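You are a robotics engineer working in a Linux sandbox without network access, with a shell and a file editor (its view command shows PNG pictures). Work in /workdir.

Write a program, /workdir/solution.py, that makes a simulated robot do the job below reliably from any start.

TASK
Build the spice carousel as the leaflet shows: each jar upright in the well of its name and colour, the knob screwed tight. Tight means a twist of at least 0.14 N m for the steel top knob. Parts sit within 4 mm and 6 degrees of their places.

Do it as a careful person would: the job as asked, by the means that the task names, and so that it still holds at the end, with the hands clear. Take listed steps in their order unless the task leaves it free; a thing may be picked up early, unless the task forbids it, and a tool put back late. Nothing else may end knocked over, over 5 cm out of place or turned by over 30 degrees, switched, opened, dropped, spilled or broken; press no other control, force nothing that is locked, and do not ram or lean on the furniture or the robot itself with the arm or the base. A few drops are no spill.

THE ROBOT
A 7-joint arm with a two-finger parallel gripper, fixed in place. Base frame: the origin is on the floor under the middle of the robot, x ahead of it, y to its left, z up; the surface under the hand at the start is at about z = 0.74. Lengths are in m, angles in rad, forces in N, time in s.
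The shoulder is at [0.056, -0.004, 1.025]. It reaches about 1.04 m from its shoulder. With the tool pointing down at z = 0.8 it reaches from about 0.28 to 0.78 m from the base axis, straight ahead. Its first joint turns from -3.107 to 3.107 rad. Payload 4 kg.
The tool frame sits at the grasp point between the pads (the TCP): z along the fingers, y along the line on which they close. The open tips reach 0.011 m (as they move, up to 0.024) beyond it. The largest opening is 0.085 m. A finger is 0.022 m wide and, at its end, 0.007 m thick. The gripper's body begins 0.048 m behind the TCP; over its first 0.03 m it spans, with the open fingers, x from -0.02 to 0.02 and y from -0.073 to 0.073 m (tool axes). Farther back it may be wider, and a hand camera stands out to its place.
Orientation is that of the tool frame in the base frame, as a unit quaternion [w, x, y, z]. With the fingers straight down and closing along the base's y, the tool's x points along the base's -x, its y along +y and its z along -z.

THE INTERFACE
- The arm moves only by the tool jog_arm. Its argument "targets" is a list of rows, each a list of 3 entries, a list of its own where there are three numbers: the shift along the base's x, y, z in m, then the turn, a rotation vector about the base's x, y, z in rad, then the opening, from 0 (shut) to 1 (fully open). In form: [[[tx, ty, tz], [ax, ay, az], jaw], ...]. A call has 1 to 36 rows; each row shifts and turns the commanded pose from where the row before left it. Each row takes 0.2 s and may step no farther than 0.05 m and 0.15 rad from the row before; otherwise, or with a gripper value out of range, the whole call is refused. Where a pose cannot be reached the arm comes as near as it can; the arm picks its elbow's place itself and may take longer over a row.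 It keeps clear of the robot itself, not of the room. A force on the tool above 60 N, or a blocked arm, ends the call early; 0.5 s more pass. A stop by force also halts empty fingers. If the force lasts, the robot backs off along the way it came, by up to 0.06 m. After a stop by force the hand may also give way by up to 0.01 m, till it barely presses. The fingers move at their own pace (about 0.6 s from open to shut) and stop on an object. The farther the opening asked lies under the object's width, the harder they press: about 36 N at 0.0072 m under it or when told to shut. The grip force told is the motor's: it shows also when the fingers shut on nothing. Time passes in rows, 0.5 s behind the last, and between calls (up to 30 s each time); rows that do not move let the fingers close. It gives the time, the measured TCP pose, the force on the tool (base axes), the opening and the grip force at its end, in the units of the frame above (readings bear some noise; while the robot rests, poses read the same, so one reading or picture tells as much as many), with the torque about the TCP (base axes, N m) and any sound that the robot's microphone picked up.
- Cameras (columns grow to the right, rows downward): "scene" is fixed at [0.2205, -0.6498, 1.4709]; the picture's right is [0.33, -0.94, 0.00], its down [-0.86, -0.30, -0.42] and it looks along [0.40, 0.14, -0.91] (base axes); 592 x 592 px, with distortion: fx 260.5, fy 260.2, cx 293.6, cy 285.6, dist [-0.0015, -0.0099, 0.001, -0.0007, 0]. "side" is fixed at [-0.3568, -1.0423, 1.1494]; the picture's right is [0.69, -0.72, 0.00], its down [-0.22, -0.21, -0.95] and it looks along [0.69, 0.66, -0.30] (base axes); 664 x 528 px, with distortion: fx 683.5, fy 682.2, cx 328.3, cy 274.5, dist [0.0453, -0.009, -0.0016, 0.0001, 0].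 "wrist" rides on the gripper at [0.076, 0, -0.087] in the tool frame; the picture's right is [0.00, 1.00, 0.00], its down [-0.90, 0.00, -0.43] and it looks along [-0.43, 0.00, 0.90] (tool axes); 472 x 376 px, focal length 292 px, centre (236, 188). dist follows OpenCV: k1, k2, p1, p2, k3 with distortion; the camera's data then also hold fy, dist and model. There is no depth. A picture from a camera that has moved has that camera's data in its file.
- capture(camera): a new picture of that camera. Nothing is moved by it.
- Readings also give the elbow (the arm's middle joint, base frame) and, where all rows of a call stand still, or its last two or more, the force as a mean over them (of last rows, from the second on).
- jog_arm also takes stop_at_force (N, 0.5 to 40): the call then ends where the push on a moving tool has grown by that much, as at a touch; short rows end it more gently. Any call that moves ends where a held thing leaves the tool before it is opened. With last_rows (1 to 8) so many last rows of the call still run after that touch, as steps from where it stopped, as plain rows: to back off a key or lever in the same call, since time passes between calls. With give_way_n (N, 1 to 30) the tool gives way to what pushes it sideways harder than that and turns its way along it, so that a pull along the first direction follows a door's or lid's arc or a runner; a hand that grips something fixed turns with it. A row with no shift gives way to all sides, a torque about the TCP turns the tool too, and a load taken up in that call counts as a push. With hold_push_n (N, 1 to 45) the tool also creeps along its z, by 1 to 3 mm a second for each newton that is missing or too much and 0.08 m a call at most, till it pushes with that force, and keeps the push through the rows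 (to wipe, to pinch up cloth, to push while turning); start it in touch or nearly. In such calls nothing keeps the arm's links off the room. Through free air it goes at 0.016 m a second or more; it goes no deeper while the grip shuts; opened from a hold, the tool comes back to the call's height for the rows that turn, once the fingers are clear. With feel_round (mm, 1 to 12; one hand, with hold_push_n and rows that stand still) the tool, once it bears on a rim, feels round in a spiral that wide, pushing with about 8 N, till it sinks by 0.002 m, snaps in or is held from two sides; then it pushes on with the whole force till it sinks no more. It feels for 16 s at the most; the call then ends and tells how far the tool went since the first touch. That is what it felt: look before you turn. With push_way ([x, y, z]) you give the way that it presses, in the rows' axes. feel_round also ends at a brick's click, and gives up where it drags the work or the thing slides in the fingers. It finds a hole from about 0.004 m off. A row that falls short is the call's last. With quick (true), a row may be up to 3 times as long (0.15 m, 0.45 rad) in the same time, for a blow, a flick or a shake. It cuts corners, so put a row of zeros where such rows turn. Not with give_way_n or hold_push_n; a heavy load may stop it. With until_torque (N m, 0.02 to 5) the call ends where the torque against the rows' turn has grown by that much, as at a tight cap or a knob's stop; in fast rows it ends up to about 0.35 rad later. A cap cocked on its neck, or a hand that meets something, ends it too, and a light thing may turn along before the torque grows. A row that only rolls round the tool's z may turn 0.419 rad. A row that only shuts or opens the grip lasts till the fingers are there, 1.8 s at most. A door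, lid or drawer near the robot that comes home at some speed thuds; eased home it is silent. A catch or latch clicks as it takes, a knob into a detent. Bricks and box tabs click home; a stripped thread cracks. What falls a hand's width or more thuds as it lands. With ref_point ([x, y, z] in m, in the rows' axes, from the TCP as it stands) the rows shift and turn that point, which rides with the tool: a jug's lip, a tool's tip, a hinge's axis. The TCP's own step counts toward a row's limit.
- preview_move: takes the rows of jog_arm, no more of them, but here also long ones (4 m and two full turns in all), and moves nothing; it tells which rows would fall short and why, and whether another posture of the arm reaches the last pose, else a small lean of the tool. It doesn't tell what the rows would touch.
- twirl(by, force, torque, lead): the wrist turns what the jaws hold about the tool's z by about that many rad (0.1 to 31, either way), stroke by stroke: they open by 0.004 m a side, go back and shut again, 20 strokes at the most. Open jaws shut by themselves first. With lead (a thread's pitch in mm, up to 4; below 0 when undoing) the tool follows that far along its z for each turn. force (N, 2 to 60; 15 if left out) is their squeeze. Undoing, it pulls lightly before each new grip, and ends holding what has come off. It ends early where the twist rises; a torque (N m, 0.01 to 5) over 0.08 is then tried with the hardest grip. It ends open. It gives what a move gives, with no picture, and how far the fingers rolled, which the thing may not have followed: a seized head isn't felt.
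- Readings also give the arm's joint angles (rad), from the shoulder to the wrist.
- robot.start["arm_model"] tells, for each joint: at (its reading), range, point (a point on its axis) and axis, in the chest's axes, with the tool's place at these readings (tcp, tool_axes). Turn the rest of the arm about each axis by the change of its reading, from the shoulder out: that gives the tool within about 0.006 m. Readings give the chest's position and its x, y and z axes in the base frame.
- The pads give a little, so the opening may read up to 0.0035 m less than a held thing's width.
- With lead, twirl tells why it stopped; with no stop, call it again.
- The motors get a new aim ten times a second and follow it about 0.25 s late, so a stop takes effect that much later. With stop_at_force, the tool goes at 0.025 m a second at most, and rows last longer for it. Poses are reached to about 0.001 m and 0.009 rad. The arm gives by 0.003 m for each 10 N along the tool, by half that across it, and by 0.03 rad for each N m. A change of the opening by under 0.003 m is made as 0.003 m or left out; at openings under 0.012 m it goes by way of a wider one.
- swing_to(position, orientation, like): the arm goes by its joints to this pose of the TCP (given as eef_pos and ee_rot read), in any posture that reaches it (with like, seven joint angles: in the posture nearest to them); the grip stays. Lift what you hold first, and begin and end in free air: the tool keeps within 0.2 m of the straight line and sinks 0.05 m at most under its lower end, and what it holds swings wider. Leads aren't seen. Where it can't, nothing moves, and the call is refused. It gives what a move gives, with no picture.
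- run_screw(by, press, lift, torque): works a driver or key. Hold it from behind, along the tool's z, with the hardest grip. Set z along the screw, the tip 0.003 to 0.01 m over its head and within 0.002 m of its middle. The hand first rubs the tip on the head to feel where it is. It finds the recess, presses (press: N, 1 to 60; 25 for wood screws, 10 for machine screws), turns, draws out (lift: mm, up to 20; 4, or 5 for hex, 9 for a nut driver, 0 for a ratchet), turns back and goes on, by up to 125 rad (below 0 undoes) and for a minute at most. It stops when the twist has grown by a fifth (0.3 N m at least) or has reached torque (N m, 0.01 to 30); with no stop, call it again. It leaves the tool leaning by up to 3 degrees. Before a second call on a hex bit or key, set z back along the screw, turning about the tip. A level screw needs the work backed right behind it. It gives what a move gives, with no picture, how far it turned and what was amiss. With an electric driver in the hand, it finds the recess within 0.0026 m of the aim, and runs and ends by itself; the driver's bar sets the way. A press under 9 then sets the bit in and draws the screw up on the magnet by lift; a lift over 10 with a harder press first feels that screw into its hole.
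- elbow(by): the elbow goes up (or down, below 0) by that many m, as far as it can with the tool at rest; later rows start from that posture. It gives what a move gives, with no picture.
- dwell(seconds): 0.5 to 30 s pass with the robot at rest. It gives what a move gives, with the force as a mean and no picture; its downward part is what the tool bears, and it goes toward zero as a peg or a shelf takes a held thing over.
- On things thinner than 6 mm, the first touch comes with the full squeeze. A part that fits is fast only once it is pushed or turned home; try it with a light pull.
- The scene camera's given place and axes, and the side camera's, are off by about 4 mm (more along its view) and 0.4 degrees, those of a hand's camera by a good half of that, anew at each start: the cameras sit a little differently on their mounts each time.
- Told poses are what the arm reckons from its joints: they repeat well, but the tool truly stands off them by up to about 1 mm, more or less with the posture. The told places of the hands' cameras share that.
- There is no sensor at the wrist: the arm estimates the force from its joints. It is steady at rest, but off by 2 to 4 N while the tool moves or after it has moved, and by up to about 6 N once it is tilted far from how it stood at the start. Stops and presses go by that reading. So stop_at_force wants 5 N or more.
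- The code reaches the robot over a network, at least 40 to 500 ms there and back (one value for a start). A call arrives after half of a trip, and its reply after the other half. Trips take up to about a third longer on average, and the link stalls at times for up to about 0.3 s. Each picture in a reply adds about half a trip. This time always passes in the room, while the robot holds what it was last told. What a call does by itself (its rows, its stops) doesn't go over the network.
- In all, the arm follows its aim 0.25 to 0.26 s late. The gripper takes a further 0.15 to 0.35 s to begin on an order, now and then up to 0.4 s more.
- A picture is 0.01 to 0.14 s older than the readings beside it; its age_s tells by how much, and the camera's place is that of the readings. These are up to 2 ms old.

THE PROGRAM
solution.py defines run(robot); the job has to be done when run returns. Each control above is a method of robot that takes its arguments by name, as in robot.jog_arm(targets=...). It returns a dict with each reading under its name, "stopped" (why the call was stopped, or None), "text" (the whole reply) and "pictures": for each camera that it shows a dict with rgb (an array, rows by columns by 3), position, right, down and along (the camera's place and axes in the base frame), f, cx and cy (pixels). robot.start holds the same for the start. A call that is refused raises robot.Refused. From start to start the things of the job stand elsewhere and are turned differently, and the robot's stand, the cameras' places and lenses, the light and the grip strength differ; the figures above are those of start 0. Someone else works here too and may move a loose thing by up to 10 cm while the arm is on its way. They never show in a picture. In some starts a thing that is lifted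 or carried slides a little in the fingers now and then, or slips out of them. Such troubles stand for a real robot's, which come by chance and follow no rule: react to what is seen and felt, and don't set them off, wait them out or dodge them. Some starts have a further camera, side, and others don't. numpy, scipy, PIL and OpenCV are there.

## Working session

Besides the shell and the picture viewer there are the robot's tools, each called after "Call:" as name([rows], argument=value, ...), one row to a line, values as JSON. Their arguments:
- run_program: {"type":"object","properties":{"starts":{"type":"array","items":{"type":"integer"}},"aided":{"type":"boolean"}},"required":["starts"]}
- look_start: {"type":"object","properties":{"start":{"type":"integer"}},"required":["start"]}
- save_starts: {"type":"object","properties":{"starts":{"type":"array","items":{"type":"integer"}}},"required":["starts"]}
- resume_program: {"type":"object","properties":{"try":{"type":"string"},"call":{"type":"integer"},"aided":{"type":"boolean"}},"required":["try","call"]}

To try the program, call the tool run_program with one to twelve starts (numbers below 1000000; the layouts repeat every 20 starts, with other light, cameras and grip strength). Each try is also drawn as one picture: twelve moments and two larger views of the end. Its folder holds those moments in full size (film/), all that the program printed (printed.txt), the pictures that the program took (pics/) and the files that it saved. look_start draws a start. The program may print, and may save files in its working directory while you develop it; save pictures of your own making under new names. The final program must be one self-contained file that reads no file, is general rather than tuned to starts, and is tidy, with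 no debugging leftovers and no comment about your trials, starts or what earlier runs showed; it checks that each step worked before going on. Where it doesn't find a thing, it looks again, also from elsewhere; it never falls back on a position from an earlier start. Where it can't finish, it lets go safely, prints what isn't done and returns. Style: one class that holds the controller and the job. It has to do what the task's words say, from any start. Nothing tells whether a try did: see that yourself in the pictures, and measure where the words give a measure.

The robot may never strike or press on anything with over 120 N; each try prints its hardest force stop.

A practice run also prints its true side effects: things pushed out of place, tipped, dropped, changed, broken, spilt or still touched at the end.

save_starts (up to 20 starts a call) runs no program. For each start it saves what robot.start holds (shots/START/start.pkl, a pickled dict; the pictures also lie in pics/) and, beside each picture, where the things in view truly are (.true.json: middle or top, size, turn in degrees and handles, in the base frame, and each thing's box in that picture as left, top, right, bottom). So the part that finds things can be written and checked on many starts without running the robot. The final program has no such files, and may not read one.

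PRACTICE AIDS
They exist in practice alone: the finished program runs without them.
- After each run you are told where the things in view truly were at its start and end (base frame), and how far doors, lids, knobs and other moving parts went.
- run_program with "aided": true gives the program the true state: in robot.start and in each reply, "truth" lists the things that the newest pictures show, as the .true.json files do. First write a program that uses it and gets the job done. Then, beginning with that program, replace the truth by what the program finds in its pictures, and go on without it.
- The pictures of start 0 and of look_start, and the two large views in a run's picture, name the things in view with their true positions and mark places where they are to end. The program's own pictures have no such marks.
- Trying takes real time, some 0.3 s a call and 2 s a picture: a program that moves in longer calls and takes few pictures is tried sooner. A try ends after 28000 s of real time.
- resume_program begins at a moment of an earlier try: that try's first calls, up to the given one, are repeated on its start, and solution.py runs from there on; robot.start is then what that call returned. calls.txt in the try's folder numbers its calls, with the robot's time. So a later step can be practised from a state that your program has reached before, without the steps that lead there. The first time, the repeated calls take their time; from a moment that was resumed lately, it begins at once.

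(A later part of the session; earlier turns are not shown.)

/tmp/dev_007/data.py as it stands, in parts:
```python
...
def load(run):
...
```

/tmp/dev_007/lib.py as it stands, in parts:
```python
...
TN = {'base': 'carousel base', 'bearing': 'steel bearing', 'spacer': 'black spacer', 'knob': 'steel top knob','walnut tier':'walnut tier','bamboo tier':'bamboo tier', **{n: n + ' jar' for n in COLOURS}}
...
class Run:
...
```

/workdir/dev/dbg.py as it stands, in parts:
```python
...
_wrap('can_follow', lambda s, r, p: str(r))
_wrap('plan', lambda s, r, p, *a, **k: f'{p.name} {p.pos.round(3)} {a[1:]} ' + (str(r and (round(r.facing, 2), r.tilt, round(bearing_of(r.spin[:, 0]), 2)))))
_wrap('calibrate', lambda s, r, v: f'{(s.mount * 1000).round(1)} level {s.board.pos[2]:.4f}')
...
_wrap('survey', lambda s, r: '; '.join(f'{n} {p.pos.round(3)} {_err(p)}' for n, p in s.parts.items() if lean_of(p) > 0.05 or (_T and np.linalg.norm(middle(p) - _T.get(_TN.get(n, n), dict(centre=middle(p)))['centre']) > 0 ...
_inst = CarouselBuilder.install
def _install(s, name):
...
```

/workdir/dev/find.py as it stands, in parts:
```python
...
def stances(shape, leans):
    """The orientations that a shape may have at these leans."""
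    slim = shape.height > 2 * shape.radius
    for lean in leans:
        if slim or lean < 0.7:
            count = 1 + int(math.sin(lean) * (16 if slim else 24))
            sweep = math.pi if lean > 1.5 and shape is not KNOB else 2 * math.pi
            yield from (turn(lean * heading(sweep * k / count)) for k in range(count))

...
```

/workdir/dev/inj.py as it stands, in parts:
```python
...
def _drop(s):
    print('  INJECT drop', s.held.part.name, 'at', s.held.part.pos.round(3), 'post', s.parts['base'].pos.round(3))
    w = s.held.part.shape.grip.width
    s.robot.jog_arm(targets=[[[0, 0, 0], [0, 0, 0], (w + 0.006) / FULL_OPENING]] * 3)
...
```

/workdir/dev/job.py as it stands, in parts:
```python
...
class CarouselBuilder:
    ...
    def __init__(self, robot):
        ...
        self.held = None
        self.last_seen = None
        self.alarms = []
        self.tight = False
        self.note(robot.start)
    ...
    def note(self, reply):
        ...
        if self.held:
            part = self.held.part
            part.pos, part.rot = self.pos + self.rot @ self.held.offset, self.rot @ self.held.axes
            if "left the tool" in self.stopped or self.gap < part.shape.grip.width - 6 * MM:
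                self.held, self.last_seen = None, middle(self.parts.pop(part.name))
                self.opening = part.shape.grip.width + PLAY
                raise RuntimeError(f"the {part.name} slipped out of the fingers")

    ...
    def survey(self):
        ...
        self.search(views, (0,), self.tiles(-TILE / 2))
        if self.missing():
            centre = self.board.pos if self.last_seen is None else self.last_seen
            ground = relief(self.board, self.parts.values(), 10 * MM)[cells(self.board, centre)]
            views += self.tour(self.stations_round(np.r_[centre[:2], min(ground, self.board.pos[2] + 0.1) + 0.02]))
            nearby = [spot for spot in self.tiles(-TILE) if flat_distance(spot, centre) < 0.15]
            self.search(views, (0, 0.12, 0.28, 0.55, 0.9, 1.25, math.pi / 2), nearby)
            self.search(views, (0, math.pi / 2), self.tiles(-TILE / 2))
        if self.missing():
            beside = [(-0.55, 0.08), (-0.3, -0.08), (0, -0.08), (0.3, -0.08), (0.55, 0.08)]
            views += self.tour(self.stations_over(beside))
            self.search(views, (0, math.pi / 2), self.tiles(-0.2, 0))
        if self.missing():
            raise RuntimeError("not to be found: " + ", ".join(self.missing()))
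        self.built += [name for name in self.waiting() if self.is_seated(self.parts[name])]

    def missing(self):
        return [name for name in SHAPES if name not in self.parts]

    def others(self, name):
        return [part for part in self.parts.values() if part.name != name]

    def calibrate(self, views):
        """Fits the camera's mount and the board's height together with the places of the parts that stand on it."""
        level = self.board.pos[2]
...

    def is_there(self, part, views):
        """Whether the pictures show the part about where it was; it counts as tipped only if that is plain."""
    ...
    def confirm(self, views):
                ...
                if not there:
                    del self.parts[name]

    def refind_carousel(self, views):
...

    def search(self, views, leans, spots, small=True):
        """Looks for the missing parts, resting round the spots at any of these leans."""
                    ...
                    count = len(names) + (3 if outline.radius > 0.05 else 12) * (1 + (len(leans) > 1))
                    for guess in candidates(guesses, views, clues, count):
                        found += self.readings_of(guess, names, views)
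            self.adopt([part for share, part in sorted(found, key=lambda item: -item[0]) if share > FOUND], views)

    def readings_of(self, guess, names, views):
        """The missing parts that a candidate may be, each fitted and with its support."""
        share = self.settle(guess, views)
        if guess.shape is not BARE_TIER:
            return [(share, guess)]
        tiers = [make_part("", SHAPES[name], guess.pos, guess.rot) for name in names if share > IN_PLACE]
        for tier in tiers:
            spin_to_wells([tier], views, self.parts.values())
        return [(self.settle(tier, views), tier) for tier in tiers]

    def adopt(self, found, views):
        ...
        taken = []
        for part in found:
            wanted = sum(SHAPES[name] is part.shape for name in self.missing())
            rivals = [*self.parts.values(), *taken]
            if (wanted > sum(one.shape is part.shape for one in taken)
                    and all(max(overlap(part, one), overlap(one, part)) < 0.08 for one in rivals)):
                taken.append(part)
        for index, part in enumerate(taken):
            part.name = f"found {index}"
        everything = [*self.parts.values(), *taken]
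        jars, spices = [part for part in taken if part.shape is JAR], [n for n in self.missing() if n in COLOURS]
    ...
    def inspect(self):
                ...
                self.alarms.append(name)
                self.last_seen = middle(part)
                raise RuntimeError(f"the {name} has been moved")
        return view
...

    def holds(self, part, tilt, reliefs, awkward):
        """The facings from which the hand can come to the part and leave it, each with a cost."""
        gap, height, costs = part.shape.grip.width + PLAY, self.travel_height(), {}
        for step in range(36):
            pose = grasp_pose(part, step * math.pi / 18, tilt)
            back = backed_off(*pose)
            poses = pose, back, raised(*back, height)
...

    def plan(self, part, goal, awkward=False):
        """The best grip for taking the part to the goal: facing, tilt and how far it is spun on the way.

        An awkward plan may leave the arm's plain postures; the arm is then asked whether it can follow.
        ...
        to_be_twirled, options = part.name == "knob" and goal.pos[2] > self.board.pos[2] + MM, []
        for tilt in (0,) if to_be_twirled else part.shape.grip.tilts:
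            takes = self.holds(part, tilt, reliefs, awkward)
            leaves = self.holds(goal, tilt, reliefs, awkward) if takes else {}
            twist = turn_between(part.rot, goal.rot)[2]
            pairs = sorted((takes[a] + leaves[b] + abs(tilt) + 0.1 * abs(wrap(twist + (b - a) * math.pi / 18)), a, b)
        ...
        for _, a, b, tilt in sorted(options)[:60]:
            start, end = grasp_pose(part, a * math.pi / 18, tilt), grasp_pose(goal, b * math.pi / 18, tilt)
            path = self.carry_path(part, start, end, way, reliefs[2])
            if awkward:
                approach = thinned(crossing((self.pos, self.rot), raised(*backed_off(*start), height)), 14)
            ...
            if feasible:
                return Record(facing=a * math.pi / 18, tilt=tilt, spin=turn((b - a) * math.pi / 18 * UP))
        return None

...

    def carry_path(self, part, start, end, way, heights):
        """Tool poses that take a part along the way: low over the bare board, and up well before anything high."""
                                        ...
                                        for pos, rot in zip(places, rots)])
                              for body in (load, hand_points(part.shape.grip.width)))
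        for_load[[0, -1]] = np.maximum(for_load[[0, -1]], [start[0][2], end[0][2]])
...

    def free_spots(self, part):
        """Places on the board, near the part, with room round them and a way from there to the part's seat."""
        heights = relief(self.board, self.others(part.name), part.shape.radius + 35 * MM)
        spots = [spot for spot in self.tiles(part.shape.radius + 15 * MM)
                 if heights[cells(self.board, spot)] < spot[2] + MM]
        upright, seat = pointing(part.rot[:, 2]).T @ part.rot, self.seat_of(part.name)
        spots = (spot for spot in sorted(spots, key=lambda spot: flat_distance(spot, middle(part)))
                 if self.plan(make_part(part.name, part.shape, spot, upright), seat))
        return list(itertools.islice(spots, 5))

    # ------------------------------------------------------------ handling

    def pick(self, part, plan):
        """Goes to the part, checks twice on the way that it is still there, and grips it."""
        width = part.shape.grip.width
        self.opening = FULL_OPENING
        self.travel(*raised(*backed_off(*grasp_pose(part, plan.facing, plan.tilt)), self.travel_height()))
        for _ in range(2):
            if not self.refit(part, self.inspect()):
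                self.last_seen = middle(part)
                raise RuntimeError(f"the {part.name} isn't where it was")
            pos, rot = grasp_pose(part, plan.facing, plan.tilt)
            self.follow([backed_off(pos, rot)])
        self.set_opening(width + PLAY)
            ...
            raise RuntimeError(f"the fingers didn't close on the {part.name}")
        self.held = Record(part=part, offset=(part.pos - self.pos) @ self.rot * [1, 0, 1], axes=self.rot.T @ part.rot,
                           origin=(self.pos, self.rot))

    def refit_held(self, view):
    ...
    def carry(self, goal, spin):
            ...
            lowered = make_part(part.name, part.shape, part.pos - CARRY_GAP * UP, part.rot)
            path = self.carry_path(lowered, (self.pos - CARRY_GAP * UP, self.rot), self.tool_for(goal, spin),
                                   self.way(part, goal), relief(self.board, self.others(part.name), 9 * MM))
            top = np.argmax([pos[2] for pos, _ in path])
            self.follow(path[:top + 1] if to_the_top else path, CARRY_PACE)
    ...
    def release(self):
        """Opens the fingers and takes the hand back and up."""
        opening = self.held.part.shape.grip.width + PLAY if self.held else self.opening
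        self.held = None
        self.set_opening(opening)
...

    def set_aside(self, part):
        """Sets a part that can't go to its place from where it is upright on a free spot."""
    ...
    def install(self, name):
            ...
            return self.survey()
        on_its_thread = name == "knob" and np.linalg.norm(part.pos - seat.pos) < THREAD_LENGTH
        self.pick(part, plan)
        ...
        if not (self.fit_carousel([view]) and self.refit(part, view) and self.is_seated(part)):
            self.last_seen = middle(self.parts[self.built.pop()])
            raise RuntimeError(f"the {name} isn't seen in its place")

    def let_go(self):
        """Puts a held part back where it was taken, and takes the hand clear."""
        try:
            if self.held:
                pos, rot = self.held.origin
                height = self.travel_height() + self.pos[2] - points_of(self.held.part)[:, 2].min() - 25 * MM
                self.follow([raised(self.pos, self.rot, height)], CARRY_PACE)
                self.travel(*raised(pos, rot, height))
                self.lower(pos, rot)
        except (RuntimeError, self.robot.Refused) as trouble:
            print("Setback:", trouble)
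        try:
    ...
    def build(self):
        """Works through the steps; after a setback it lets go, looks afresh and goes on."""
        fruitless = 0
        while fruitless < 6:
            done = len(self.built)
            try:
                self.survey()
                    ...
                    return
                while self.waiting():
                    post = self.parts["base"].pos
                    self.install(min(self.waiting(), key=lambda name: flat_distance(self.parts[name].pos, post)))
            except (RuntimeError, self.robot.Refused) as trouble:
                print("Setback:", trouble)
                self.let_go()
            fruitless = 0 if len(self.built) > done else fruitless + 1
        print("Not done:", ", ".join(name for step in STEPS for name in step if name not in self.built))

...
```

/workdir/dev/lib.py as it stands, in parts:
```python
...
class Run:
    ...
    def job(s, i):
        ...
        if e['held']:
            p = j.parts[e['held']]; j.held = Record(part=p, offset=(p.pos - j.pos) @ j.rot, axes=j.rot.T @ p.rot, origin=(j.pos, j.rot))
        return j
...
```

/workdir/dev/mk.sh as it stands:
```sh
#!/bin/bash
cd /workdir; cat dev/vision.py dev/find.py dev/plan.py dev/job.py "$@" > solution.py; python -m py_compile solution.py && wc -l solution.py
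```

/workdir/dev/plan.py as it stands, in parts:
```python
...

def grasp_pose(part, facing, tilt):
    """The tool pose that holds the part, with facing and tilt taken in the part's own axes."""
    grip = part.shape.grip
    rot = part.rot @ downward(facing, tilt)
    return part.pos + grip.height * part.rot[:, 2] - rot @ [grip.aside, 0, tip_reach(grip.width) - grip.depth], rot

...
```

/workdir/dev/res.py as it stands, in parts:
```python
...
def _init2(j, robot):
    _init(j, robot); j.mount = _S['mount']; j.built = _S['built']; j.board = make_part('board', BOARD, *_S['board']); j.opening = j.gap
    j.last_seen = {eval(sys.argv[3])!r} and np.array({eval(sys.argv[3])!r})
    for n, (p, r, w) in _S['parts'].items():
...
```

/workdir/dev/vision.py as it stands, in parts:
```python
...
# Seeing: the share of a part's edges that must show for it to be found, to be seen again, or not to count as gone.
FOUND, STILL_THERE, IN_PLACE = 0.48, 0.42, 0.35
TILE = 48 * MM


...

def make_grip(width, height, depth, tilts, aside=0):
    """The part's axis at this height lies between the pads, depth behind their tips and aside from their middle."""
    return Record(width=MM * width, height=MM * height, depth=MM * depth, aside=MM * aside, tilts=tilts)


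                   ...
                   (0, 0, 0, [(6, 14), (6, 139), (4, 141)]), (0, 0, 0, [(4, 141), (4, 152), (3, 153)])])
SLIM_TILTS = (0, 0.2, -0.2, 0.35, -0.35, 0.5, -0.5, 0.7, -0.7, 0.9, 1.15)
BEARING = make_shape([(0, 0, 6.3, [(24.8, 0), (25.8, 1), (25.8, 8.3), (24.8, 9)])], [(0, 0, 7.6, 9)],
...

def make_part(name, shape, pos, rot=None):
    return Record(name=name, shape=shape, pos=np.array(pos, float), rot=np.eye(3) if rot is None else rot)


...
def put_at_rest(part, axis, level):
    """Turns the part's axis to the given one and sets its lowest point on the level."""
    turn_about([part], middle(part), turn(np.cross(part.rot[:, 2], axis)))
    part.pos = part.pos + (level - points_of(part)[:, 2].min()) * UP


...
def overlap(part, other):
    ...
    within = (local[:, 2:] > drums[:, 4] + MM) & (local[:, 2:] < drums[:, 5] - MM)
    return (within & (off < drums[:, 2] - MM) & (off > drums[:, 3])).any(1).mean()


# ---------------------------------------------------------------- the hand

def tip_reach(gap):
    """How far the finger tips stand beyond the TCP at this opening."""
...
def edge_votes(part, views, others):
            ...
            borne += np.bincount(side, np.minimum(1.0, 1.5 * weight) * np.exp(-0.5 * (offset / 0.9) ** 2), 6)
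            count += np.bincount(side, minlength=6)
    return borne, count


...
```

View /workdir/v/a.png

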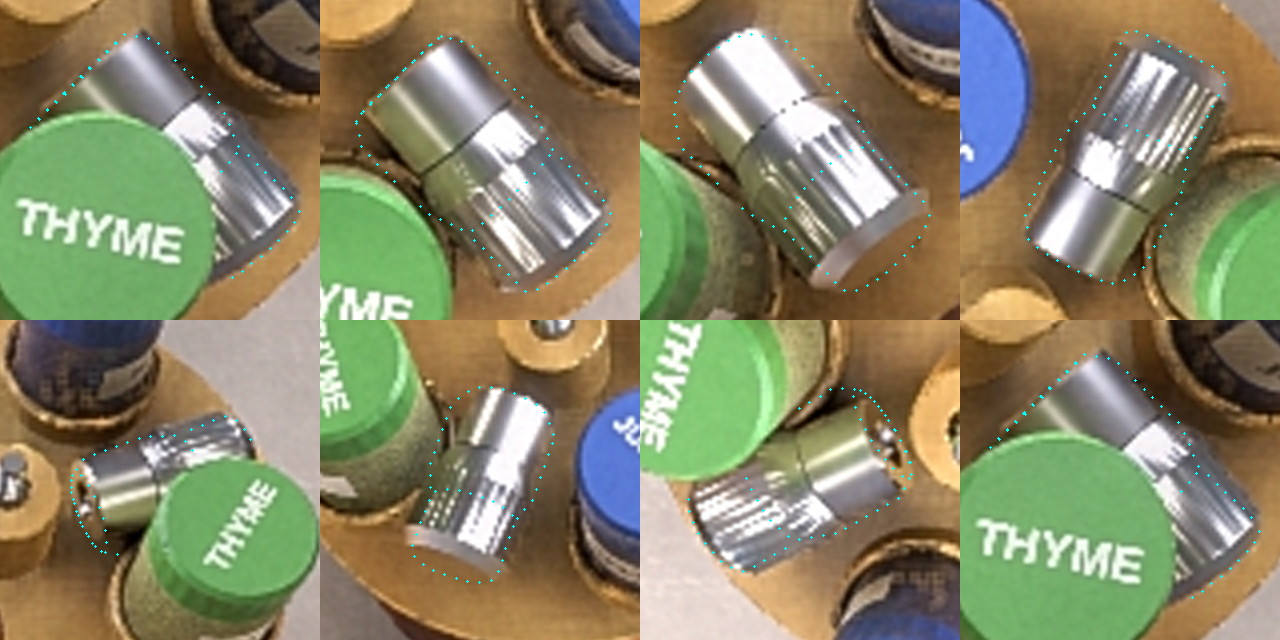

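```bash
cd /workdir/dev; mkdir -p keep012; cp vision.py find.py plan.py job.py keep012/; python3 - <<'EOF'
from ed import *
sub('vision.py',
('''FOUND, STILL_THERE, IN_PLACE = 0.48, 0.42, 0.35
''','''PLAIN, FOUND, STILL_THERE, FAINT, IN_PLACE = 0.6, 0.48, 0.42, 0.38, 0.35
'''),
('''def make_grip(width, height, depth, tilts, aside=0):
    """The part's axis at this height lies between the pads, depth behind their tips and aside from their middle."""
    return Record(width=MM * width, height=MM * height, depth=MM * depth, aside=MM * aside, tilts=tilts)
''','''def make_grip(width, height, depth, tilts, aside=0, roll=0.0):
    """The part's axis at this height lies between the pads, depth behind their tips and aside from their middle."""
    return Record(width=MM * width, height=MM * height, depth=MM * depth, aside=MM * aside, tilts=tilts, roll=roll)


def end_grip(shape):
    """A grip on the two ends of a lying part."""
    return make_grip(shape.height / MM, shape.height / MM / 2, 1, (math.pi / 2, -math.pi / 2), roll=math.pi / 2)
'''),
('''    return Record(name=name, shape=shape, pos=np.array(pos, float), rot=np.eye(3) if rot is None else rot)
''','''    """A part at a pose; its clarity is below 1 once it is known to stand out only faintly in pictures."""
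    rot = np.eye(3) if rot is None else rot
    return Record(name=name, shape=shape, pos=np.array(pos, float), rot=rot, clarity=1.0)
'''),
('''    turn_about([part], middle(part), turn(np.cross(part.rot[:, 2], axis)))
    part.pos = part.pos + (level - points_of(part)[:, 2].min()) * UP
''','''    turn_about([part], middle(part), pointing(axis) @ pointing(part.rot[:, 2]).T)
    part.pos = part.pos + (level - points_of(part)[:, 2].min()) * UP


def placed(part, spot, axis):
    """The part as it would rest on the spot, with its axis along the given one."""
    other = copy_of(part)
    put_at_rest(other, axis, spot[2])
    other.pos = other.pos + (spot - middle(other)) * [1, 1, 0]
    return other
'''),
('''    return (within & (off < drums[:, 2] - MM) & (off > drums[:, 3])).any(1).mean()
''','''    return (within & (off < drums[:, 2] - MM) & (off > drums[:, 3])).any(1).mean()


def clashes(part, others):
    return any(max(overlap(part, other), overlap(other, part)) > 0.08 for other in others)
'''),
('''            count += np.bincount(side, minlength=6)
    return borne, count
''','''            count += np.bincount(side, minlength=6)
    return borne / part.clarity, count
'''))
sub('plan.py',
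('''def grasp_pose(part, facing, tilt):
    """The tool pose that holds the part, with facing and tilt taken in the part's own axes."""
    grip = part.shape.grip
    rot = part.rot @ downward(facing, tilt)
''','''def grasp_pose(part, grip, facing, tilt):
    """The tool pose that holds the part, with facing and tilt taken in the part's own axes."""
    rot = part.rot @ downward(facing, tilt) @ turn(grip.roll * UP)
'''))
sub('job.py',
('''        self.last_seen = None
        self.alarms''','''        self.last_seen = None
        self.hemmed_in = None
        self.alarms'''),
('''            part = self.held.part
            part.pos, part.rot = self.pos + self.rot @ self.held.offset, self.rot @ self.held.axes
            if "left the tool" in self.stopped or self.gap < part.shape.grip.width - 6 * MM:
                self.held, self.last_seen = None, middle(self.parts.pop(part.name))
                self.opening = part.shape.grip.width + PLAY
''','''            part, width = self.held.part, self.held.width
            part.pos, part.rot = self.pos + self.rot @ self.held.offset, self.rot @ self.held.axes
            if "left the tool" in self.stopped or self.gap < width - 6 * MM:
                self.held, self.last_seen = None, middle(self.parts.pop(part.name))
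                self.opening = width + PLAY
'''))
between('job.py','''        if self.missing():
            centre = self.board.pos if''','''    def missing(self):''','''        if self.missing():
            self.hunt(views, self.board.pos if self.last_seen is None else self.last_seen)
        self.built += [name for name in self.waiting() if self.is_seated(self.parts[name])]

    def hunt(self, views, centre):
        """Looks for fallen parts round a place, on the board and beside it; failing that, it makes room there."""
        ground = relief(self.board, self.parts.values(), 10 * MM)[cells(self.board, centre)]
        centre = np.r_[centre[:2], min(ground, self.board.pos[2] + 0.1) + 0.02]
        nearby = [spot for spot in self.tiles(-TILE) if flat_distance(spot, centre) < 0.15]
        views += self.tour(self.stations_round(centre))
        self.search(views, ALL_LEANS, nearby)
        self.search(views, (0, math.pi / 2), self.tiles(-TILE / 2))
        if self.missing():
            beside = [(-0.55, 0.08), (-0.3, -0.08), (0, -0.08), (0.3, -0.08), (0.55, 0.08)]
            views += self.tour(self.stations_over(beside))
            self.search(views, (0, math.pi / 2), self.tiles(-0.2, 0))
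            self.search(views, ALL_LEANS, nearby, least=FAINT)
        if self.missing():
            if not {"base", *SPICES} & {*self.missing()}:
                self.make_room(self.missing()[0], centre)
            raise RuntimeError("not to be found: " + ", ".join(self.missing()))

''')
sub('vision.py',('''TILE = 48 * MM
''','''TILE, ALL_LEANS = 48 * MM, (0, 0.12, 0.28, 0.55, 0.9, 1.25, math.pi / 2)
'''))
sub('job.py',
('''    def is_there(self, part, views):''','''    def polish(self, share, part, views):
        """The best of many fits of a part, each begun a little off the best so far, and its evidence."""
        for jolt in np.random.default_rng(0).normal(0, np.geomspace(3, 1, 24), (6, 24)).T:
            trial = copy_of(part)
            turn_about([trial], middle(trial), turn(jolt[:3] / 25))
            trial.pos, fitted = trial.pos + jolt[3:] * MM, copy_of(trial)
            share, part = max((share, part), (evidence(trial, views, self.others(part.name)), trial),
                              (self.settle(fitted, views), fitted), key=lambda item: item[0])
        return share, part

    def is_possible(self, part):
        """Whether the part rests on something and cuts into nothing."""
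        others, points = self.others(part.name), points_of(part)
        afloat = headroom(relief(self.board, others, 3 * MM), self.board, points) > 8 * MM
        sunk = points[:, 2].min() < self.board.pos[2] - 8 * MM - BOARD_THICKNESS * (inset(self.board, points).min() < 0)
        return not (afloat or sunk or clashes(part, others))

    def is_there(self, part, views):'''),
('''            trial.pos, fitted = trial.pos + jolt[3:] * MM, copy_of(trial)
''','''            trial.pos = trial.pos + jolt[3:] * MM
            fitted = copy_of(trial)
'''),
('''    def search(self, views, leans, spots, small=True):''','''    def search(self, views, leans, spots, small=True, least=FOUND):'''),
('''                    for guess in candidates(guesses, views, clues, count):
                        found += self.readings_of(guess, names, views)
            self.adopt([part for share, part in sorted(found, key=lambda item: -item[0]) if share > FOUND], views)

    def readings_of(self, guess, names, views):
        """The missing parts that a candidate may be, each fitted and with its support."""
        share = self.settle(guess, views)
        if guess.shape is not BARE_TIER:
            return [(share, guess)]
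''','''                    for guess in candidates(guesses, views, clues, count):
                        found += self.readings_of(guess, names, views, thorough=len(leans) > 1)
            self.adopt([item for item in sorted(found, key=lambda item: -item[0]) if item[0] > least], views)

    def readings_of(self, guess, names, views, thorough):
        """The missing parts that a candidate may be, each fitted and with its evidence."""
        share = self.settle(guess, views)
        if guess.shape is BASE:
            return [(share, guess)]
        if guess.shape is not BARE_TIER:
            if thorough and 0.25 < share < PLAIN and self.is_possible(guess):
                share, guess = self.polish(share, guess, views)
            return [(share, guess)] if share > FAINT and self.is_possible(guess) else []
'''),
('''        for part in found:
            wanted = sum(SHAPES[name] is part.shape for name in self.missing())
            rivals = [*self.parts.values(), *taken]
            if (wanted > sum(one.shape is part.shape for one in taken)
                    and all(max(overlap(part, one), overlap(one, part)) < 0.08 for one in rivals)):
                taken.append(part)
        for index, part in enumerate(taken):
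            part.name = f"found {index}"
''','''        for share, part in found:
            wanted = sum(SHAPES[name] is part.shape for name in self.missing())
            wanted -= sum(one.shape is part.shape for one in taken)
            if wanted and not clashes(part, [*self.parts.values(), *taken]):
                part.name = f"found {len(taken)}"
                part.clarity = min(1.0, share / PLAIN) if lean_of(part) > 0.5 else 1.0
                taken.append(part)
'''),
('''    def holds(self, part, tilt, reliefs, awkward):''','''    def holds(self, part, grip, tilt, reliefs, awkward):'''),
('''        gap, height, costs = part.shape.grip.width + PLAY, self.travel_height(), {}
        for step in range(36):
            pose = grasp_pose(part, step * math.pi / 18, tilt)
''','''        gap, height, costs = grip.width + PLAY, self.travel_height(), {}
        for step in range(36):
            pose = grasp_pose(part, grip, step * math.pi / 18, tilt)
'''),
('''    def plan(self, part, goal, awkward=False):
        """The best grip for taking the part to the goal: facing, tilt and how far it is spun on the way.
''','''    def plan(self, part, goal, grip, awkward=False):
        """The best way to take the part to the goal with this grip: facing, tilt and how far it is spun on the way.
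'''),
('''        for tilt in (0,) if to_be_twirled else part.shape.grip.tilts:
            takes = self.holds(part, tilt, reliefs, awkward)
            leaves = self.holds(goal, tilt, reliefs, awkward) if takes else {}
''','''        for tilt in (0,) if to_be_twirled else grip.tilts:
            takes = self.holds(part, grip, tilt, reliefs, awkward)
            leaves = self.holds(goal, grip, tilt, reliefs, awkward) if takes else {}
'''),
('''            start, end = grasp_pose(part, a * math.pi / 18, tilt), grasp_pose(goal, b * math.pi / 18, tilt)
            path = self.carry_path(part, start, end, way, reliefs[2])
''','''            start, end = grasp_pose(part, grip, a * math.pi / 18, tilt), grasp_pose(goal, grip, b * math.pi / 18, tilt)
            path = self.carry_path(part, grip.width, start, end, way, reliefs[2])
'''),
('''                return Record(facing=a * math.pi / 18, tilt=tilt, spin=turn((b - a) * math.pi / 18 * UP))
''','''                return Record(grip=grip, facing=a * math.pi / 18, tilt=tilt, spin=turn((b - a) * math.pi / 18 * UP))
'''),
('''    def carry_path(self, part, start, end, way, heights):''','''    def carry_path(self, part, width, start, end, way, heights):'''),
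('''for body in (load, hand_points(part.shape.grip.width)))''','''for body in (load, hand_points(width)))'''),
('''        width = part.shape.grip.width
        self.opening = FULL_OPENING
        self.travel(*raised(*backed_off(*grasp_pose(part, plan.facing, plan.tilt)), self.travel_height()))
''','''        width, hold = plan.grip.width, (plan.grip, plan.facing, plan.tilt)
        self.opening = FULL_OPENING
        self.travel(*raised(*backed_off(*grasp_pose(part, *hold)), self.travel_height()))
'''),
('''            pos, rot = grasp_pose(part, plan.facing, plan.tilt)
''','''            pos, rot = grasp_pose(part, *hold)
'''),
('''        self.held = Record(part=part, offset=(part.pos - self.pos) @ self.rot * [1, 0, 1], axes=self.rot.T @ part.rot,
                           origin=(self.pos, self.rot))
''','''        offset = (part.pos - self.pos) @ self.rot * [1, 0, 1] + (part.pos - pos) @ rot * [0, 1, 0]
        self.held = Record(part=part, width=width, offset=offset, axes=self.rot.T @ part.rot,
                           origin=(self.pos, self.rot))
'''),
('''            path = self.carry_path(lowered, (self.pos - CARRY_GAP * UP, self.rot), self.tool_for(goal, spin),
                                   self.way(part, goal), relief(self.board, self.others(part.name), 9 * MM))
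''','''            path = self.carry_path(lowered, self.held.width, (self.pos - CARRY_GAP * UP, self.rot),
                                   self.tool_for(goal, spin), self.way(part, goal),
                                   relief(self.board, self.others(part.name), 9 * MM))
'''),
('''        opening = self.held.part.shape.grip.width + PLAY if self.held else self.opening
''','''        opening = self.held.width + PLAY if self.held else self.opening
'''))
between('job.py','''    def free_spots(self, part):''','''    # ------------------------------------------------------------ handling''','''    def free_spots(self, part):
        """Places on the board, roomy and near ones first, from which the part can be taken to its seat."""
        snug, roomy = (relief(self.board, self.others(part.name), part.shape.radius + room * MM) for room in (35, 70))
        level, seat = self.board.pos[2] + MM, self.seat_of(part.name)
        spots = [spot for spot in self.tiles(part.shape.radius + 15 * MM) if snug[cells(self.board, spot)] < level]
        spots.sort(key=lambda spot: flat_distance(spot, middle(part)) + 0.2 * (roomy[cells(self.board, spot)] > level))
        spots = (spot for spot in spots if self.plan(placed(part, spot, UP), seat, part.shape.grip))
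        return list(itertools.islice(spots, 5))

    def ways_out(self, part):
        """Moves that take a part to a free spot: upright if that can be done, or else held by its ends, lying."""
        spots, grip = self.free_spots(part), part.shape.grip
        lying = lean_of(part) > 0.9 and part.shape.height > 2 * part.shape.radius
        ends = (part, flipped(part)) if lying and part.shape is SPACER else (part,)
        for awkward, spot, loose in itertools.product((False, True), spots, ends):
            yield loose, placed(loose, spot, UP), grip, awkward
        axes = -heading(bearing_of(middle(part) - SHOULDER)), heading(bearing_of(part.rot[:, 2]))
        for awkward, axis, spot in itertools.product((False, True), axes * lying, spots):
            yield part, placed(part, spot, axis), end_grip(part.shape), awkward

''')
between('job.py','''    def set_aside(self, part):''','''        on_its_thread = name''','''    def set_aside(self, name):
        """Takes a part to a free spot, and tells whether the hand could get at it."""
        self.straighten_arm()
        for part, goal, grip, awkward in self.ways_out(self.parts[name]):
            plan = self.plan(part, goal, grip, awkward)
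            if plan:
                self.parts[name], self.built = part, [other for other in self.built if other != name]
                self.pick(part, plan)
                self.carry(goal, plan.spin)
                self.inspect()
                self.lower(*self.tool_for(goal, plan.spin))
                self.release()
                return True
        return False

    def make_room(self, name, place):
        """Sets aside the nearest loose part or free jar that hems a part in, and tells whether there was one."""
        movable = [part for part in self.others(name)
                   if part.name not in self.built or part.name in SPICES.get(self.top_plate(), ())]
        for part in sorted(movable, key=lambda part: np.linalg.norm(middle(part) - place)):
            if flat_distance(middle(part), place) < part.shape.radius + 0.07:
                self.hemmed_in = name
                if self.set_aside(part.name):
                    return True
        return False

    def rescue(self, name):
        """Gets a part that can't go to its place from where it is onto a free spot, or else makes room round it."""
        if self.set_aside(name):
            self.hemmed_in, self.last_seen = None, middle(self.parts[name])
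        elif not self.make_room(name, middle(self.parts[name])):
            raise RuntimeError(f"the hand can't get at the {name}")

    def install(self, name):
        """Takes one part to its place and checks that it sits there; tells whether it could go there directly."""
        part, seat = self.parts[name], self.seat_of(name)
        plan = lean_of(part) < 0.5 and self.plan(part, seat, part.shape.grip)
        if not plan:
            return False
''')
sub('job.py',('''            raise RuntimeError(f"the {name} isn't seen in its place")
''','''            raise RuntimeError(f"the {name} isn't seen in its place")
        return True

    def work(self):
        """Installs part after part, the nearest of a step first, till all are on or one has to be rescued."""
        name, post = self.hemmed_in, self.parts["base"].pos
        while self.waiting() and not self.hemmed_in:
            name = min(self.waiting(), key=lambda name: flat_distance(self.parts[name].pos, post))
            if not self.install(name):
                break
        if self.waiting():
            self.rescue(name)
'''),
('''        fruitless = 0
        while fruitless < 6:
            done = len(self.built)
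            try:''','''        record, fruitless = 0, 0
        while fruitless < 12:
            try:'''),
('''                while self.waiting():
                    post = self.parts["base"].pos
                    self.install(min(self.waiting(), key=lambda name: flat_distance(self.parts[name].pos, post)))
''','''                self.work()
'''),
('''            fruitless = 0 if len(self.built) > done else fruitless + 1
''','''            fruitless = 0 if len(self.built) > record else fruitless + 1
            record = max(record, len(self.built))
'''))
sub('lib.py',("j.held = Record(part=p, ","j.held = Record(part=p, width=p.shape.grip.width, "))
sub('dbg.py',("{p.pos.round(3)} {a[1:]} '","{p.pos.round(3)} {\"ends\" if a[1].roll else \"\"} {a[2:]} '"),
("_inst = CarouselBuilder.install","_wrap('polish', lambda s, r, sh, p, v: f'{sh:.2f} -> {r[0]:.2f} {middle(r[1]).round(3)} lean {lean_of(r[1]):.2f}')\n_aside = CarouselBuilder.set_aside\ndef _set_aside(s, name):\n    s._cur = name; print('SET ASIDE', name); r = _aside(s, name); print('  set aside:', r); return r\nCarouselBuilder.set_aside = _set_aside\n_inst = CarouselBuilder.install"))
sub('inj.py',("w = s.held.part.shape.grip.width","w = s.held.width"))
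EOF
cd ..; dev/mk.sh; grep -n "shape.grip" solution.py;  awk 'length>120{print FILENAME": "FNR": "length}' solution.py
```

```text
1467 solution.py
1238:        spots = (spot for spot in spots if self.plan(placed(part, spot, UP), seat, part.shape.grip))
1243:        spots, grip = self.free_spots(part), part.shape.grip
1404:        plan = lean_of(part) < 0.5 and self.plan(part, seat, part.shape.grip)
```

```bash
cd /workdir/dev; python3 - <<'EOF'
from ed import *
sub('job.py',
('''        self.last_seen = None
''','''        self.last_seen = {}
'''),
('''                self.held, self.last_seen = None, middle(self.parts.pop(part.name))
                self.opening = width + PLAY
''','''                self.held, self.opening = None, width + PLAY
                self.forget(part.name)
'''),
('''            self.hunt(views, self.board.pos if self.last_seen is None else self.last_seen)
''','''            self.hunt(views, self.last_seen.get(self.missing()[0], self.board.pos))
'''),
('''    def others(self, name):''','''    def forget(self, name):
        self.last_seen[name] = middle(self.parts.pop(name))

    def others(self, name):'''),
('''                    del self.parts[name]
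''','''                    self.forget(name)
'''),
('''                self.last_seen = middle(part)
                raise RuntimeError(f"the {name} has been moved")''','''                raise RuntimeError(f"the {name} has been moved")'''),
('''                self.last_seen = middle(part)
                raise RuntimeError(f"the {part.name} isn't where it was")''','''                raise RuntimeError(f"the {part.name} isn't where it was")'''),
('''            self.last_seen = middle(self.parts[self.built.pop()])
''','''            self.built.pop()
'''),
('''            self.hemmed_in, self.last_seen = None, middle(self.parts[name])
''','''            self.hemmed_in = None
'''),
('''                part.name = f"found {len(taken)}"
                part.clarity = min(1.0, share / PLAIN) if lean_of(part) > 0.5 else 1.0
''','''                part.name = f"found {len(taken)}"
'''),
('''        for share, part in found:
            wanted''','''        for part in found:
            wanted'''),
('''self.adopt([item for item in sorted(found, key=lambda item: -item[0]) if item[0] > least], views)''',
 '''self.adopt([part for share, part in sorted(found, key=lambda item: -item[0]) if share > least], views)'''),
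('''                share, guess = self.polish(share, guess, views)
''','''                share, guess = self.polish(share, guess, views)
                guess.clarity = min(1.0, share / PLAIN)
'''),
('''        self.held = Record(part=part, width=width,''','''        part.clarity = 1.0
        self.held = Record(part=part, width=width,'''))
sub('res.py',("j.last_seen = {eval(sys.argv[3])!r} and np.array({eval(sys.argv[3])!r})","j.last_seen = dict.fromkeys(SHAPES, np.array({eval(sys.argv[3])!r})) if {eval(sys.argv[3])!r} else {{}}"))
EOF
cd ..; dev/mk.sh; cat > dev/c6.py <<'EOF'
from c2 import *
for k in sys.argv[1:]:
    R,ids,j,views,name=load_case(k); t=R.log[ids[-1]]['truth'][TN[name]]; c=np.array(t['centre'])+[0,0,0.001]
    nearby=[s for s in j.tiles(-TILE) if flat_distance(s,j.parts['base'].pos)<0.15]
    pol=CarouselBuilder.polish
    def p2(s,sh,p,v):
        r=pol(s,sh,p,v); print('   polish %.2f -> %.2f'%(sh,r[0]),((middle(r[1])-c)*1000).round(1),round(math.degrees(lean_of(r[1]))),s.is_possible(r[1])); return r
    j.polish=lambda *a: p2(j,*a)
    for args in (((0,),j.tiles(-TILE/2),True),(ALL_LEANS,nearby,True,FAINT)):
        t0=time.time(); j.search(views,*args); p=j.parts.get(name); print(k,'%.0fs'%(time.time()-t0),p and (((middle(p)-c)*1000).round(1),p.rot[:,2].round(2),p.clarity))
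    if p:
        print(' is_there',j.is_there(p,views[:7]),((middle(p)-c)*1000).round(1),p.rot[:,2].round(2))
        for v in views:
            q=copy_of(p)
            if support(q,[v],j.others(name))[1]>20: print('   refit',j.refit(q,v),'%.2f/%d'%support(q,[v],j.others(name)),((middle(q)-c)*1000).round(1),q.rot[:,2].round(2))
        pickle.dump((p.pos,p.rot),open(f'dev/true{k}.pkl','wb'))
EOF
python3 dev/c6.py 64 70 > /tmp/o1 & python3 dev/c6.py 65; wait; cat /tmp/o1
```

```text
1469 solution.py
65 3s None
   polish 0.33 -> 0.41 [-0.9 -2.1 -0.3] 92 True
65 64s (array([-0.9, -2.1, -0.3]), array([ 0.99, -0.14, -0.03]), np.float64(0.6840129603471915))
 is_there True [-0.9 -2.1 -0.3] [ 0.99 -0.13 -0.03]
   refit True 0.50/60 [-1.8 -5.8 -0.3] [ 0.98 -0.21 -0.03]
   refit True 0.64/82 [-1.  -1.2 -0.3] [ 0.99 -0.17 -0.03]
   refit True 0.57/75 [-0.6 -1.3 -0.3] [ 1.   -0.06 -0.03]
   refit True 0.66/81 [-0.9 -1.9 -0.3] [ 0.99 -0.13 -0.03]
   refit True 0.52/49 [-1.9 -6.  -0.3] [ 0.98 -0.19 -0.03]
   refit False 0.48/49 [ 3.6 -5.5 -0.3] [ 0.99 -0.17 -0.03]
   refit True 0.71/73 [-0.9 -3.3 -0.3] [ 1.   -0.09 -0.03]
64 3s None
   polish 0.32 -> 0.60 [-0.1 -0.9  0.6] 103 True
   polish 0.28 -> 0.32 [-1.1 -6.4 17.3] 93 True
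   polish 0.27 -> 0.61 [ 0.  -1.1  0.5] 77 True
64 76s (array([ 0. , -1.1,  0.5]), array([-0.5 ,  0.83,  0.23]), 1.0)
 is_there True [ 0.2 -1.2  0.5] [-0.5   0.84  0.23]
   refit False 0.47/36 [ 1.6 -3.   0.5] [-0.5   0.84  0.23]
   refit True 0.66/47 [ 0.2 -1.1  0.5] [-0.49  0.84  0.23]
   refit True 0.52/42 [-0.9 -2.3  0.5] [-0.43  0.87  0.23]
   refit True 0.53/31 [-0.9 -3.8  0.5] [-0.46  0.86  0.23]
   refit True 0.50/43 [-1.1 -2.   0.5] [-0.42  0.88  0.23]
   refit True 0.64/24 [ 0.6 -1.2  0.5] [-0.49  0.84  0.23]
   refit True 0.73/51 [-0.5 -1.2  0.5] [-0.48  0.85  0.23]
   refit True 0.55/33 [ 1.  -3.8  0.5] [-0.5   0.84  0.23]
   refit True 0.63/39 [-1.4  0.6  0.5] [-0.51  0.83  0.23]
70 3s None
   polish 0.41 -> 0.55 [ 0.8 -0.9 -0.2] 83 True
   polish 0.27 -> 0.35 [-2.7 -4.   6.6] 57 True
70 65s (array([ 0.8, -0.9, -0.2]), array([ 0.92, -0.37,  0.11]), np.float64(0.9112885684585406))
 is_there True [ 0.8 -0.8 -0.2] [ 0.92 -0.37  0.11]
   refit True 0.69/38 [ 0.6 -0.9 -0.2] [ 0.92 -0.38  0.11]
   refit True 0.62/49 [ 1.  -0.5 -0.2] [ 0.92 -0.38  0.11]
   refit False 0.45/41 [-4.2 -3.9 -0.2] [ 0.93 -0.36  0.11]
   refit True 0.72/39 [-0.1 -1.  -0.2] [ 0.91 -0.39  0.11]
   refit True 0.64/64 [ 1.1  0.2 -0.2] [ 0.93 -0.34  0.11]
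   refit True 0.71/33 [ 0.5 -1.  -0.2] [ 0.93 -0.36  0.11]
   refit True 0.51/50 [ 0.2 -2.6 -0.2] [ 0.89 -0.43  0.11]
   refit True 0.58/42 [-3.7 -0.7 -0.2] [ 0.93 -0.34  0.11]
   refit True 0.76/45 [ 0.7 -0.6 -0.2] [ 0.92 -0.37  0.11]
```

```bash
cd /workdir/dev; python3 - <<'EOF'
from ed import *
between('job.py','''    def refit(self, part, view):''','''    def inspect(self):''','''    def fitted(self, part, view, reaches):
        """A resting part as one picture has it, its support there and how many of its edge points are open to view."""
        trial, others = copy_of(part), self.others(part.name)
        refine([view], sliding(trial, 5 * MM), others, reaches=reaches)
        return trial, *support(trial, [view], others)

    def refit(self, part, view):
        """Fits a resting part's place to one picture, and tells whether the part is there."""
        fits = [self.fitted(part, view, reaches) for reaches in ((2.5, 1.5, 1.5), (7, 5, 3, 2, 1.5))]
        best, share, _ = max(fits, key=lambda fit: fit[1])
        part.pos, part.rot = best.pos, best.rot
        return share > FOUND

    def is_gone(self, part, view):
        """Whether the picture has the part's place in plain view and doesn't show the part there."""
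        _, share, count = self.fitted(part, view, (2.5, 1.5))
        return count > 30 and share < IN_PLACE

''')
EOF
cd ..; dev/mk.sh; cat > dev/c7.py <<'EOF'
from lib import *
CASES={'61':('salt',900),'62':('knob',1400),'63':('spacer',600),'64':('spacer',516),'65':('knob',866),'66':('spacer',600),'68':('spacer',560),'70':('spacer',600)}
def sim(j):
    """runs the rescue logic with moves taken as done"""
    j.straighten_arm=lambda: None; j.can_follow=lambda poses: False
    def set_aside(name):
        t0=time.time()
        for part,goal,grip,awk in j.ways_out(j.parts[name]):
            plan=not awk and j.plan(part,goal,grip,awk)
            if plan:
                j.parts[name]=goal; j.built=[o for o in j.built if o!=name]
                print('    aside',name,'ends' if grip.roll else 'side','tilt',plan.tilt,'moved %.0f'%(1000*flat_distance(middle(goal),middle(part))),'%.0fs'%(time.time()-t0)); return True
        print('    cannot',name,'%.0fs'%(time.time()-t0)); return False
    j.set_aside=set_aside
    def install(name):
        part,seat=j.parts[name],j.seat_of(name)
        if not (lean_of(part)<0.5 and j.plan(part,seat,part.shape.grip)): return False
        seat.wells=getattr(part,'wells',None); j.parts[name]=seat; j.built.append(name); print('    install',name)
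        if name==j.target: raise StopIteration
        return True
    j.install=install
    try:
        for n in range(12): j.work()
    except StopIteration: return True
    except RuntimeError as e: print('   ',e)
    return False
if __name__=='__main__':
  for k in sys.argv[1:]:
    name,t=CASES[k]; R=Run('011_start'+k); i=R.at(t)
    if os.path.exists(f'dev/true{k}.pkl'):
        j=R.job(i); j.parts[name]=make_part(name,SHAPES[name],*pickle.load(open(f'dev/true{k}.pkl','rb')))
    else: j=R.job(len(R.log)-1)
    j.held=None; j.target=name; p=j.parts[name]; print(k,name,(middle(p)-j.parts['base'].pos).round(3),round(lean_of(p),2),len(j.built))
    print('  ->',sim(j),flush=True)
EOF
python3 dev/c7.py 61 62 63 64 > /tmp/o1 2>&1 & python3 dev/c7.py 65 66 68 70; wait; cat /tmp/o1
```

```text
1474 solution.py
65 knob [-0.048  0.005  0.125] 1.6 14
61 salt [-0.056 -0.102  0.02 ] 1.57 12
Traceback (most recent call last):
  File "/workdir/dev/c7.py", line 34, in <module>
    print('  ->',sim(j),flush=True)
                 ~~~^^^
  File "/workdir/dev/c7.py", line 23, in sim
    for n in range(12): j.work()
                        ~~~~~~^^
  File "/workdir/solution.py", line 1437, in work
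    self.rescue(name)
    ~~~~~~~~~~~^^^^^^
  File "/workdir/solution.py", line 1403, in rescue
    if self.set_aside(name):
       ~~~~~~~~~~~~~~^^^^^^
  File "/workdir/dev/c7.py", line 8, in set_aside
    for part,goal,grip,awk in j.ways_out(j.parts[name]):
                              ~~~~~~~~~~^^^^^^^^^^^^^^^
  File "/workdir/solution.py", line 1256, in ways_out
    for awkward, axis, spot in itertools.product((False, True), axes * lying, spots):
                                                                ~~~~~^~~~~~~
TypeError: can't multiply sequence by non-int of type 'numpy.bool'Traceback (most recent call last):
  File "/workdir/dev/c7.py", line 34, in <module>
    print('  ->',sim(j),flush=True)
                 ~~~^^^
  File "/workdir/dev/c7.py", line 23, in sim
    for n in range(12): j.work()
                        ~~~~~~^^
  File "/workdir/solution.py", line 1437, in work
    self.rescue(name)
    ~~~~~~~~~~~^^^^^^
  File "/workdir/solution.py", line 1403, in rescue
    if self.set_aside(name):
       ~~~~~~~~~~~~~~^^^^^^
  File "/workdir/dev/c7.py", line 8, in set_aside
    for part,goal,grip,awk in j.ways_out(j.parts[name]):
                              ~~~~~~~~~~^^^^^^^^^^^^^^^
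  File "/workdir/solution.py", line 1256, in ways_out
    for awkward, axis, spot in itertools.product((False, True), axes * lying, spots):
                                                                ~~~~~^~~~~~~
TypeError: can't multiply sequence by non-int of type 'numpy.bool'
```

```bash
cd /workdir/dev; python3 - <<'EOF'
from ed import *
sub('job.py',("axes * lying, spots","axes if lying else (), spots"))
EOF
cd ..; dev/mk.sh; python3 dev/c7.py 61 62 63 64 > /tmp/o1 2>&1 & python3 dev/c7.py 65 66 68 70; wait; cat /tmp/o1
```

```text
1474 solution.py
65 knob [-0.048  0.005  0.125] 1.6 14
    cannot knob 2s
    aside thyme side tilt 0 moved 161 6s
    cannot knob 2s
    aside juniper side tilt 0 moved 132 5s
    cannot knob 2s
    the hand can't get at the knob
  -> False
66 spacer [-0.164 -0.013  0.012] 1.57 8
    cannot spacer 6s
    aside knob side tilt 0 moved 79 2s
    aside spacer side tilt 1.15 moved 270 6s
    install spacer
  -> True
68 spacer [-0.032  0.006  0.053] 0.22 8
    cannot spacer 7s
    aside chili side tilt 0 moved 166 6s
    aside spacer side tilt 0 moved 214 5s
    install chili
    install spacer
  -> True
70 spacer [-0.056  0.012  0.041] 1.46 8
    cannot spacer 7s
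    aside chili side tilt 0 moved 161 6s
    cannot spacer 7s
    aside cayenne side tilt 0 moved 250 6s
    aside spacer ends tilt 1.5707963267948966 moved 272 6s
    install cayenne
    install chili
    aside spacer side tilt 1.15 moved 0 5s
    install spacer
  -> True
61 salt [-0.056 -0.102  0.02 ] 1.57 12
    aside salt ends tilt -1.5707963267948966 moved 86 4s
    aside salt side tilt 1.15 moved 0 3s
    install salt
  -> True
62 knob [-0.03  -0.002  0.135] 0.0 14
    cannot knob 3s
    aside juniper side tilt 0 moved 133 5s
    aside knob side tilt 0 moved 167 1s
    install juniper
    install knob
  -> True
63 spacer [-0.032  0.005  0.052] 0.01 8
    cannot spacer 7s
    aside chili side tilt 0 moved 165 6s
    aside spacer side tilt 0.2 moved 212 5s
    install chili
    install spacer
  -> True
64 spacer [-0.024 -0.01   0.044] 1.34 8
    cannot spacer 7s
    aside cayenne side tilt 0 moved 235 6s
    cannot spacer 7s
    aside chili side tilt 0 moved 206 6s
    cannot spacer 7s
    aside turmeric side tilt 0 moved 351 5s
    aside spacer ends tilt 1.5707963267948966 moved 322 6s
    install chili
    install cayenne
    install turmeric
    aside spacer side tilt 1.15 moved 0 4s
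    install spacer
  -> True
```

```bash
cd /workdir/dev; python3 - <<'EOF'
from ed import *
sub('vision.py',("0.7, -0.7, 0.9, 1.15)","0.7, -0.7, 0.9, 1.15, 1.55, 1.9)"))
between('job.py','''    def ways_out(self, part):''','''    # ------------------------------------------------------------ handling''','''    def ways_out(self, part):
        """Moves that take a part to a free spot: upright if that can be done, or else as it lies."""
        spots, grips = self.free_spots(part), (part.shape.grip, end_grip(part.shape))
        lying = lean_of(part) > 0.9 and is_slim(part.shape)
        either_way_up = (part, flipped(part)) if lying and part.shape is SPACER else (part,)
        for awkward, spot, loose in itertools.product((False, True), spots, either_way_up):
            yield loose, placed(loose, spot, UP), grips[0], awkward
        axes = -heading(bearing_of(middle(part) - SHOULDER)), heading(bearing_of(part.rot[:, 2]))
        for awkward, grip, axis, spot in itertools.product((False, True), grips if lying else (), axes, spots):
            yield part, placed(part, spot, axis), grip, awkward

''')
sub('vision.py',('''def make_part(name''','''def is_slim(shape):
    return shape.height > 2 * shape.radius


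def make_part(name'''))
sub('find.py',('''    slim = shape.height > 2 * shape.radius
    for lean in leans:
        if slim or lean < 0.7:
            count = 1 + int(math.sin(lean) * (16 if slim else 24))
            sweep = math.pi if lean > 1.5 and shape is not KNOB else 2 * math.pi
''','''    for lean in leans:
        if is_slim(shape) or lean < 0.7:
            count = 1 + int(math.sin(lean) * (16 if is_slim(shape) else 24))
            sweep = math.pi if lean > 1.5 else 2 * math.pi
'''))
sub('job.py',('''                        found += self.readings_of(guess, names, views, thorough=len(leans) > 1)
''','''                        for one in (guess, flipped(guess)) if outline is KNOB and lean_of(guess) > 1 else (guess,):
                            found += self.readings_of(one, names, views, thorough=len(leans) > 1)
'''))
EOF
cd ..; dev/mk.sh; python3 dev/c6.py 65;  python3 dev/c7.py 65
```

```text
1478 solution.py
65 5s None
   polish 0.33 -> 0.41 [-0.9 -2.1 -0.3] 92 True
   polish 0.34 -> 0.58 [-0.1 -0.5  0.2] 91 True
65 105s (array([-0.1, -0.5,  0.2]), array([-1.  ,  0.07, -0.01]), np.float64(0.9678105998801888))
 is_there True [-0.1 -0.6  0.2] [-1.    0.07 -0.01]
   refit True 0.70/42 [0.2 2.1 0.2] [-1.    0.09 -0.01]
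   refit True 0.62/72 [-0.1 -0.5  0.2] [-1.    0.06 -0.01]
   refit True 0.60/93 [-0.2 -0.6  0.2] [-1.    0.06 -0.01]
   refit True 0.63/75 [-0.1 -0.2  0.2] [-1.    0.05 -0.01]
   refit True 0.61/34 [-0.5 -0.8  0.2] [-1.    0.08 -0.01]
   refit True 0.51/67 [-0.4 -0.6  0.2] [-1.    0.07 -0.01]
   refit True 0.70/51 [-0.1 -0.3  0.2] [-1.    0.07 -0.01]
65 knob [-0.047  0.007  0.126] 1.58 14
    cannot knob 4s
    aside thyme side tilt 0 moved 161 8s
    cannot knob 4s
    aside juniper side tilt 0 moved 132 8s
    cannot knob 4s
    the hand can't get at the knob
  -> False
```

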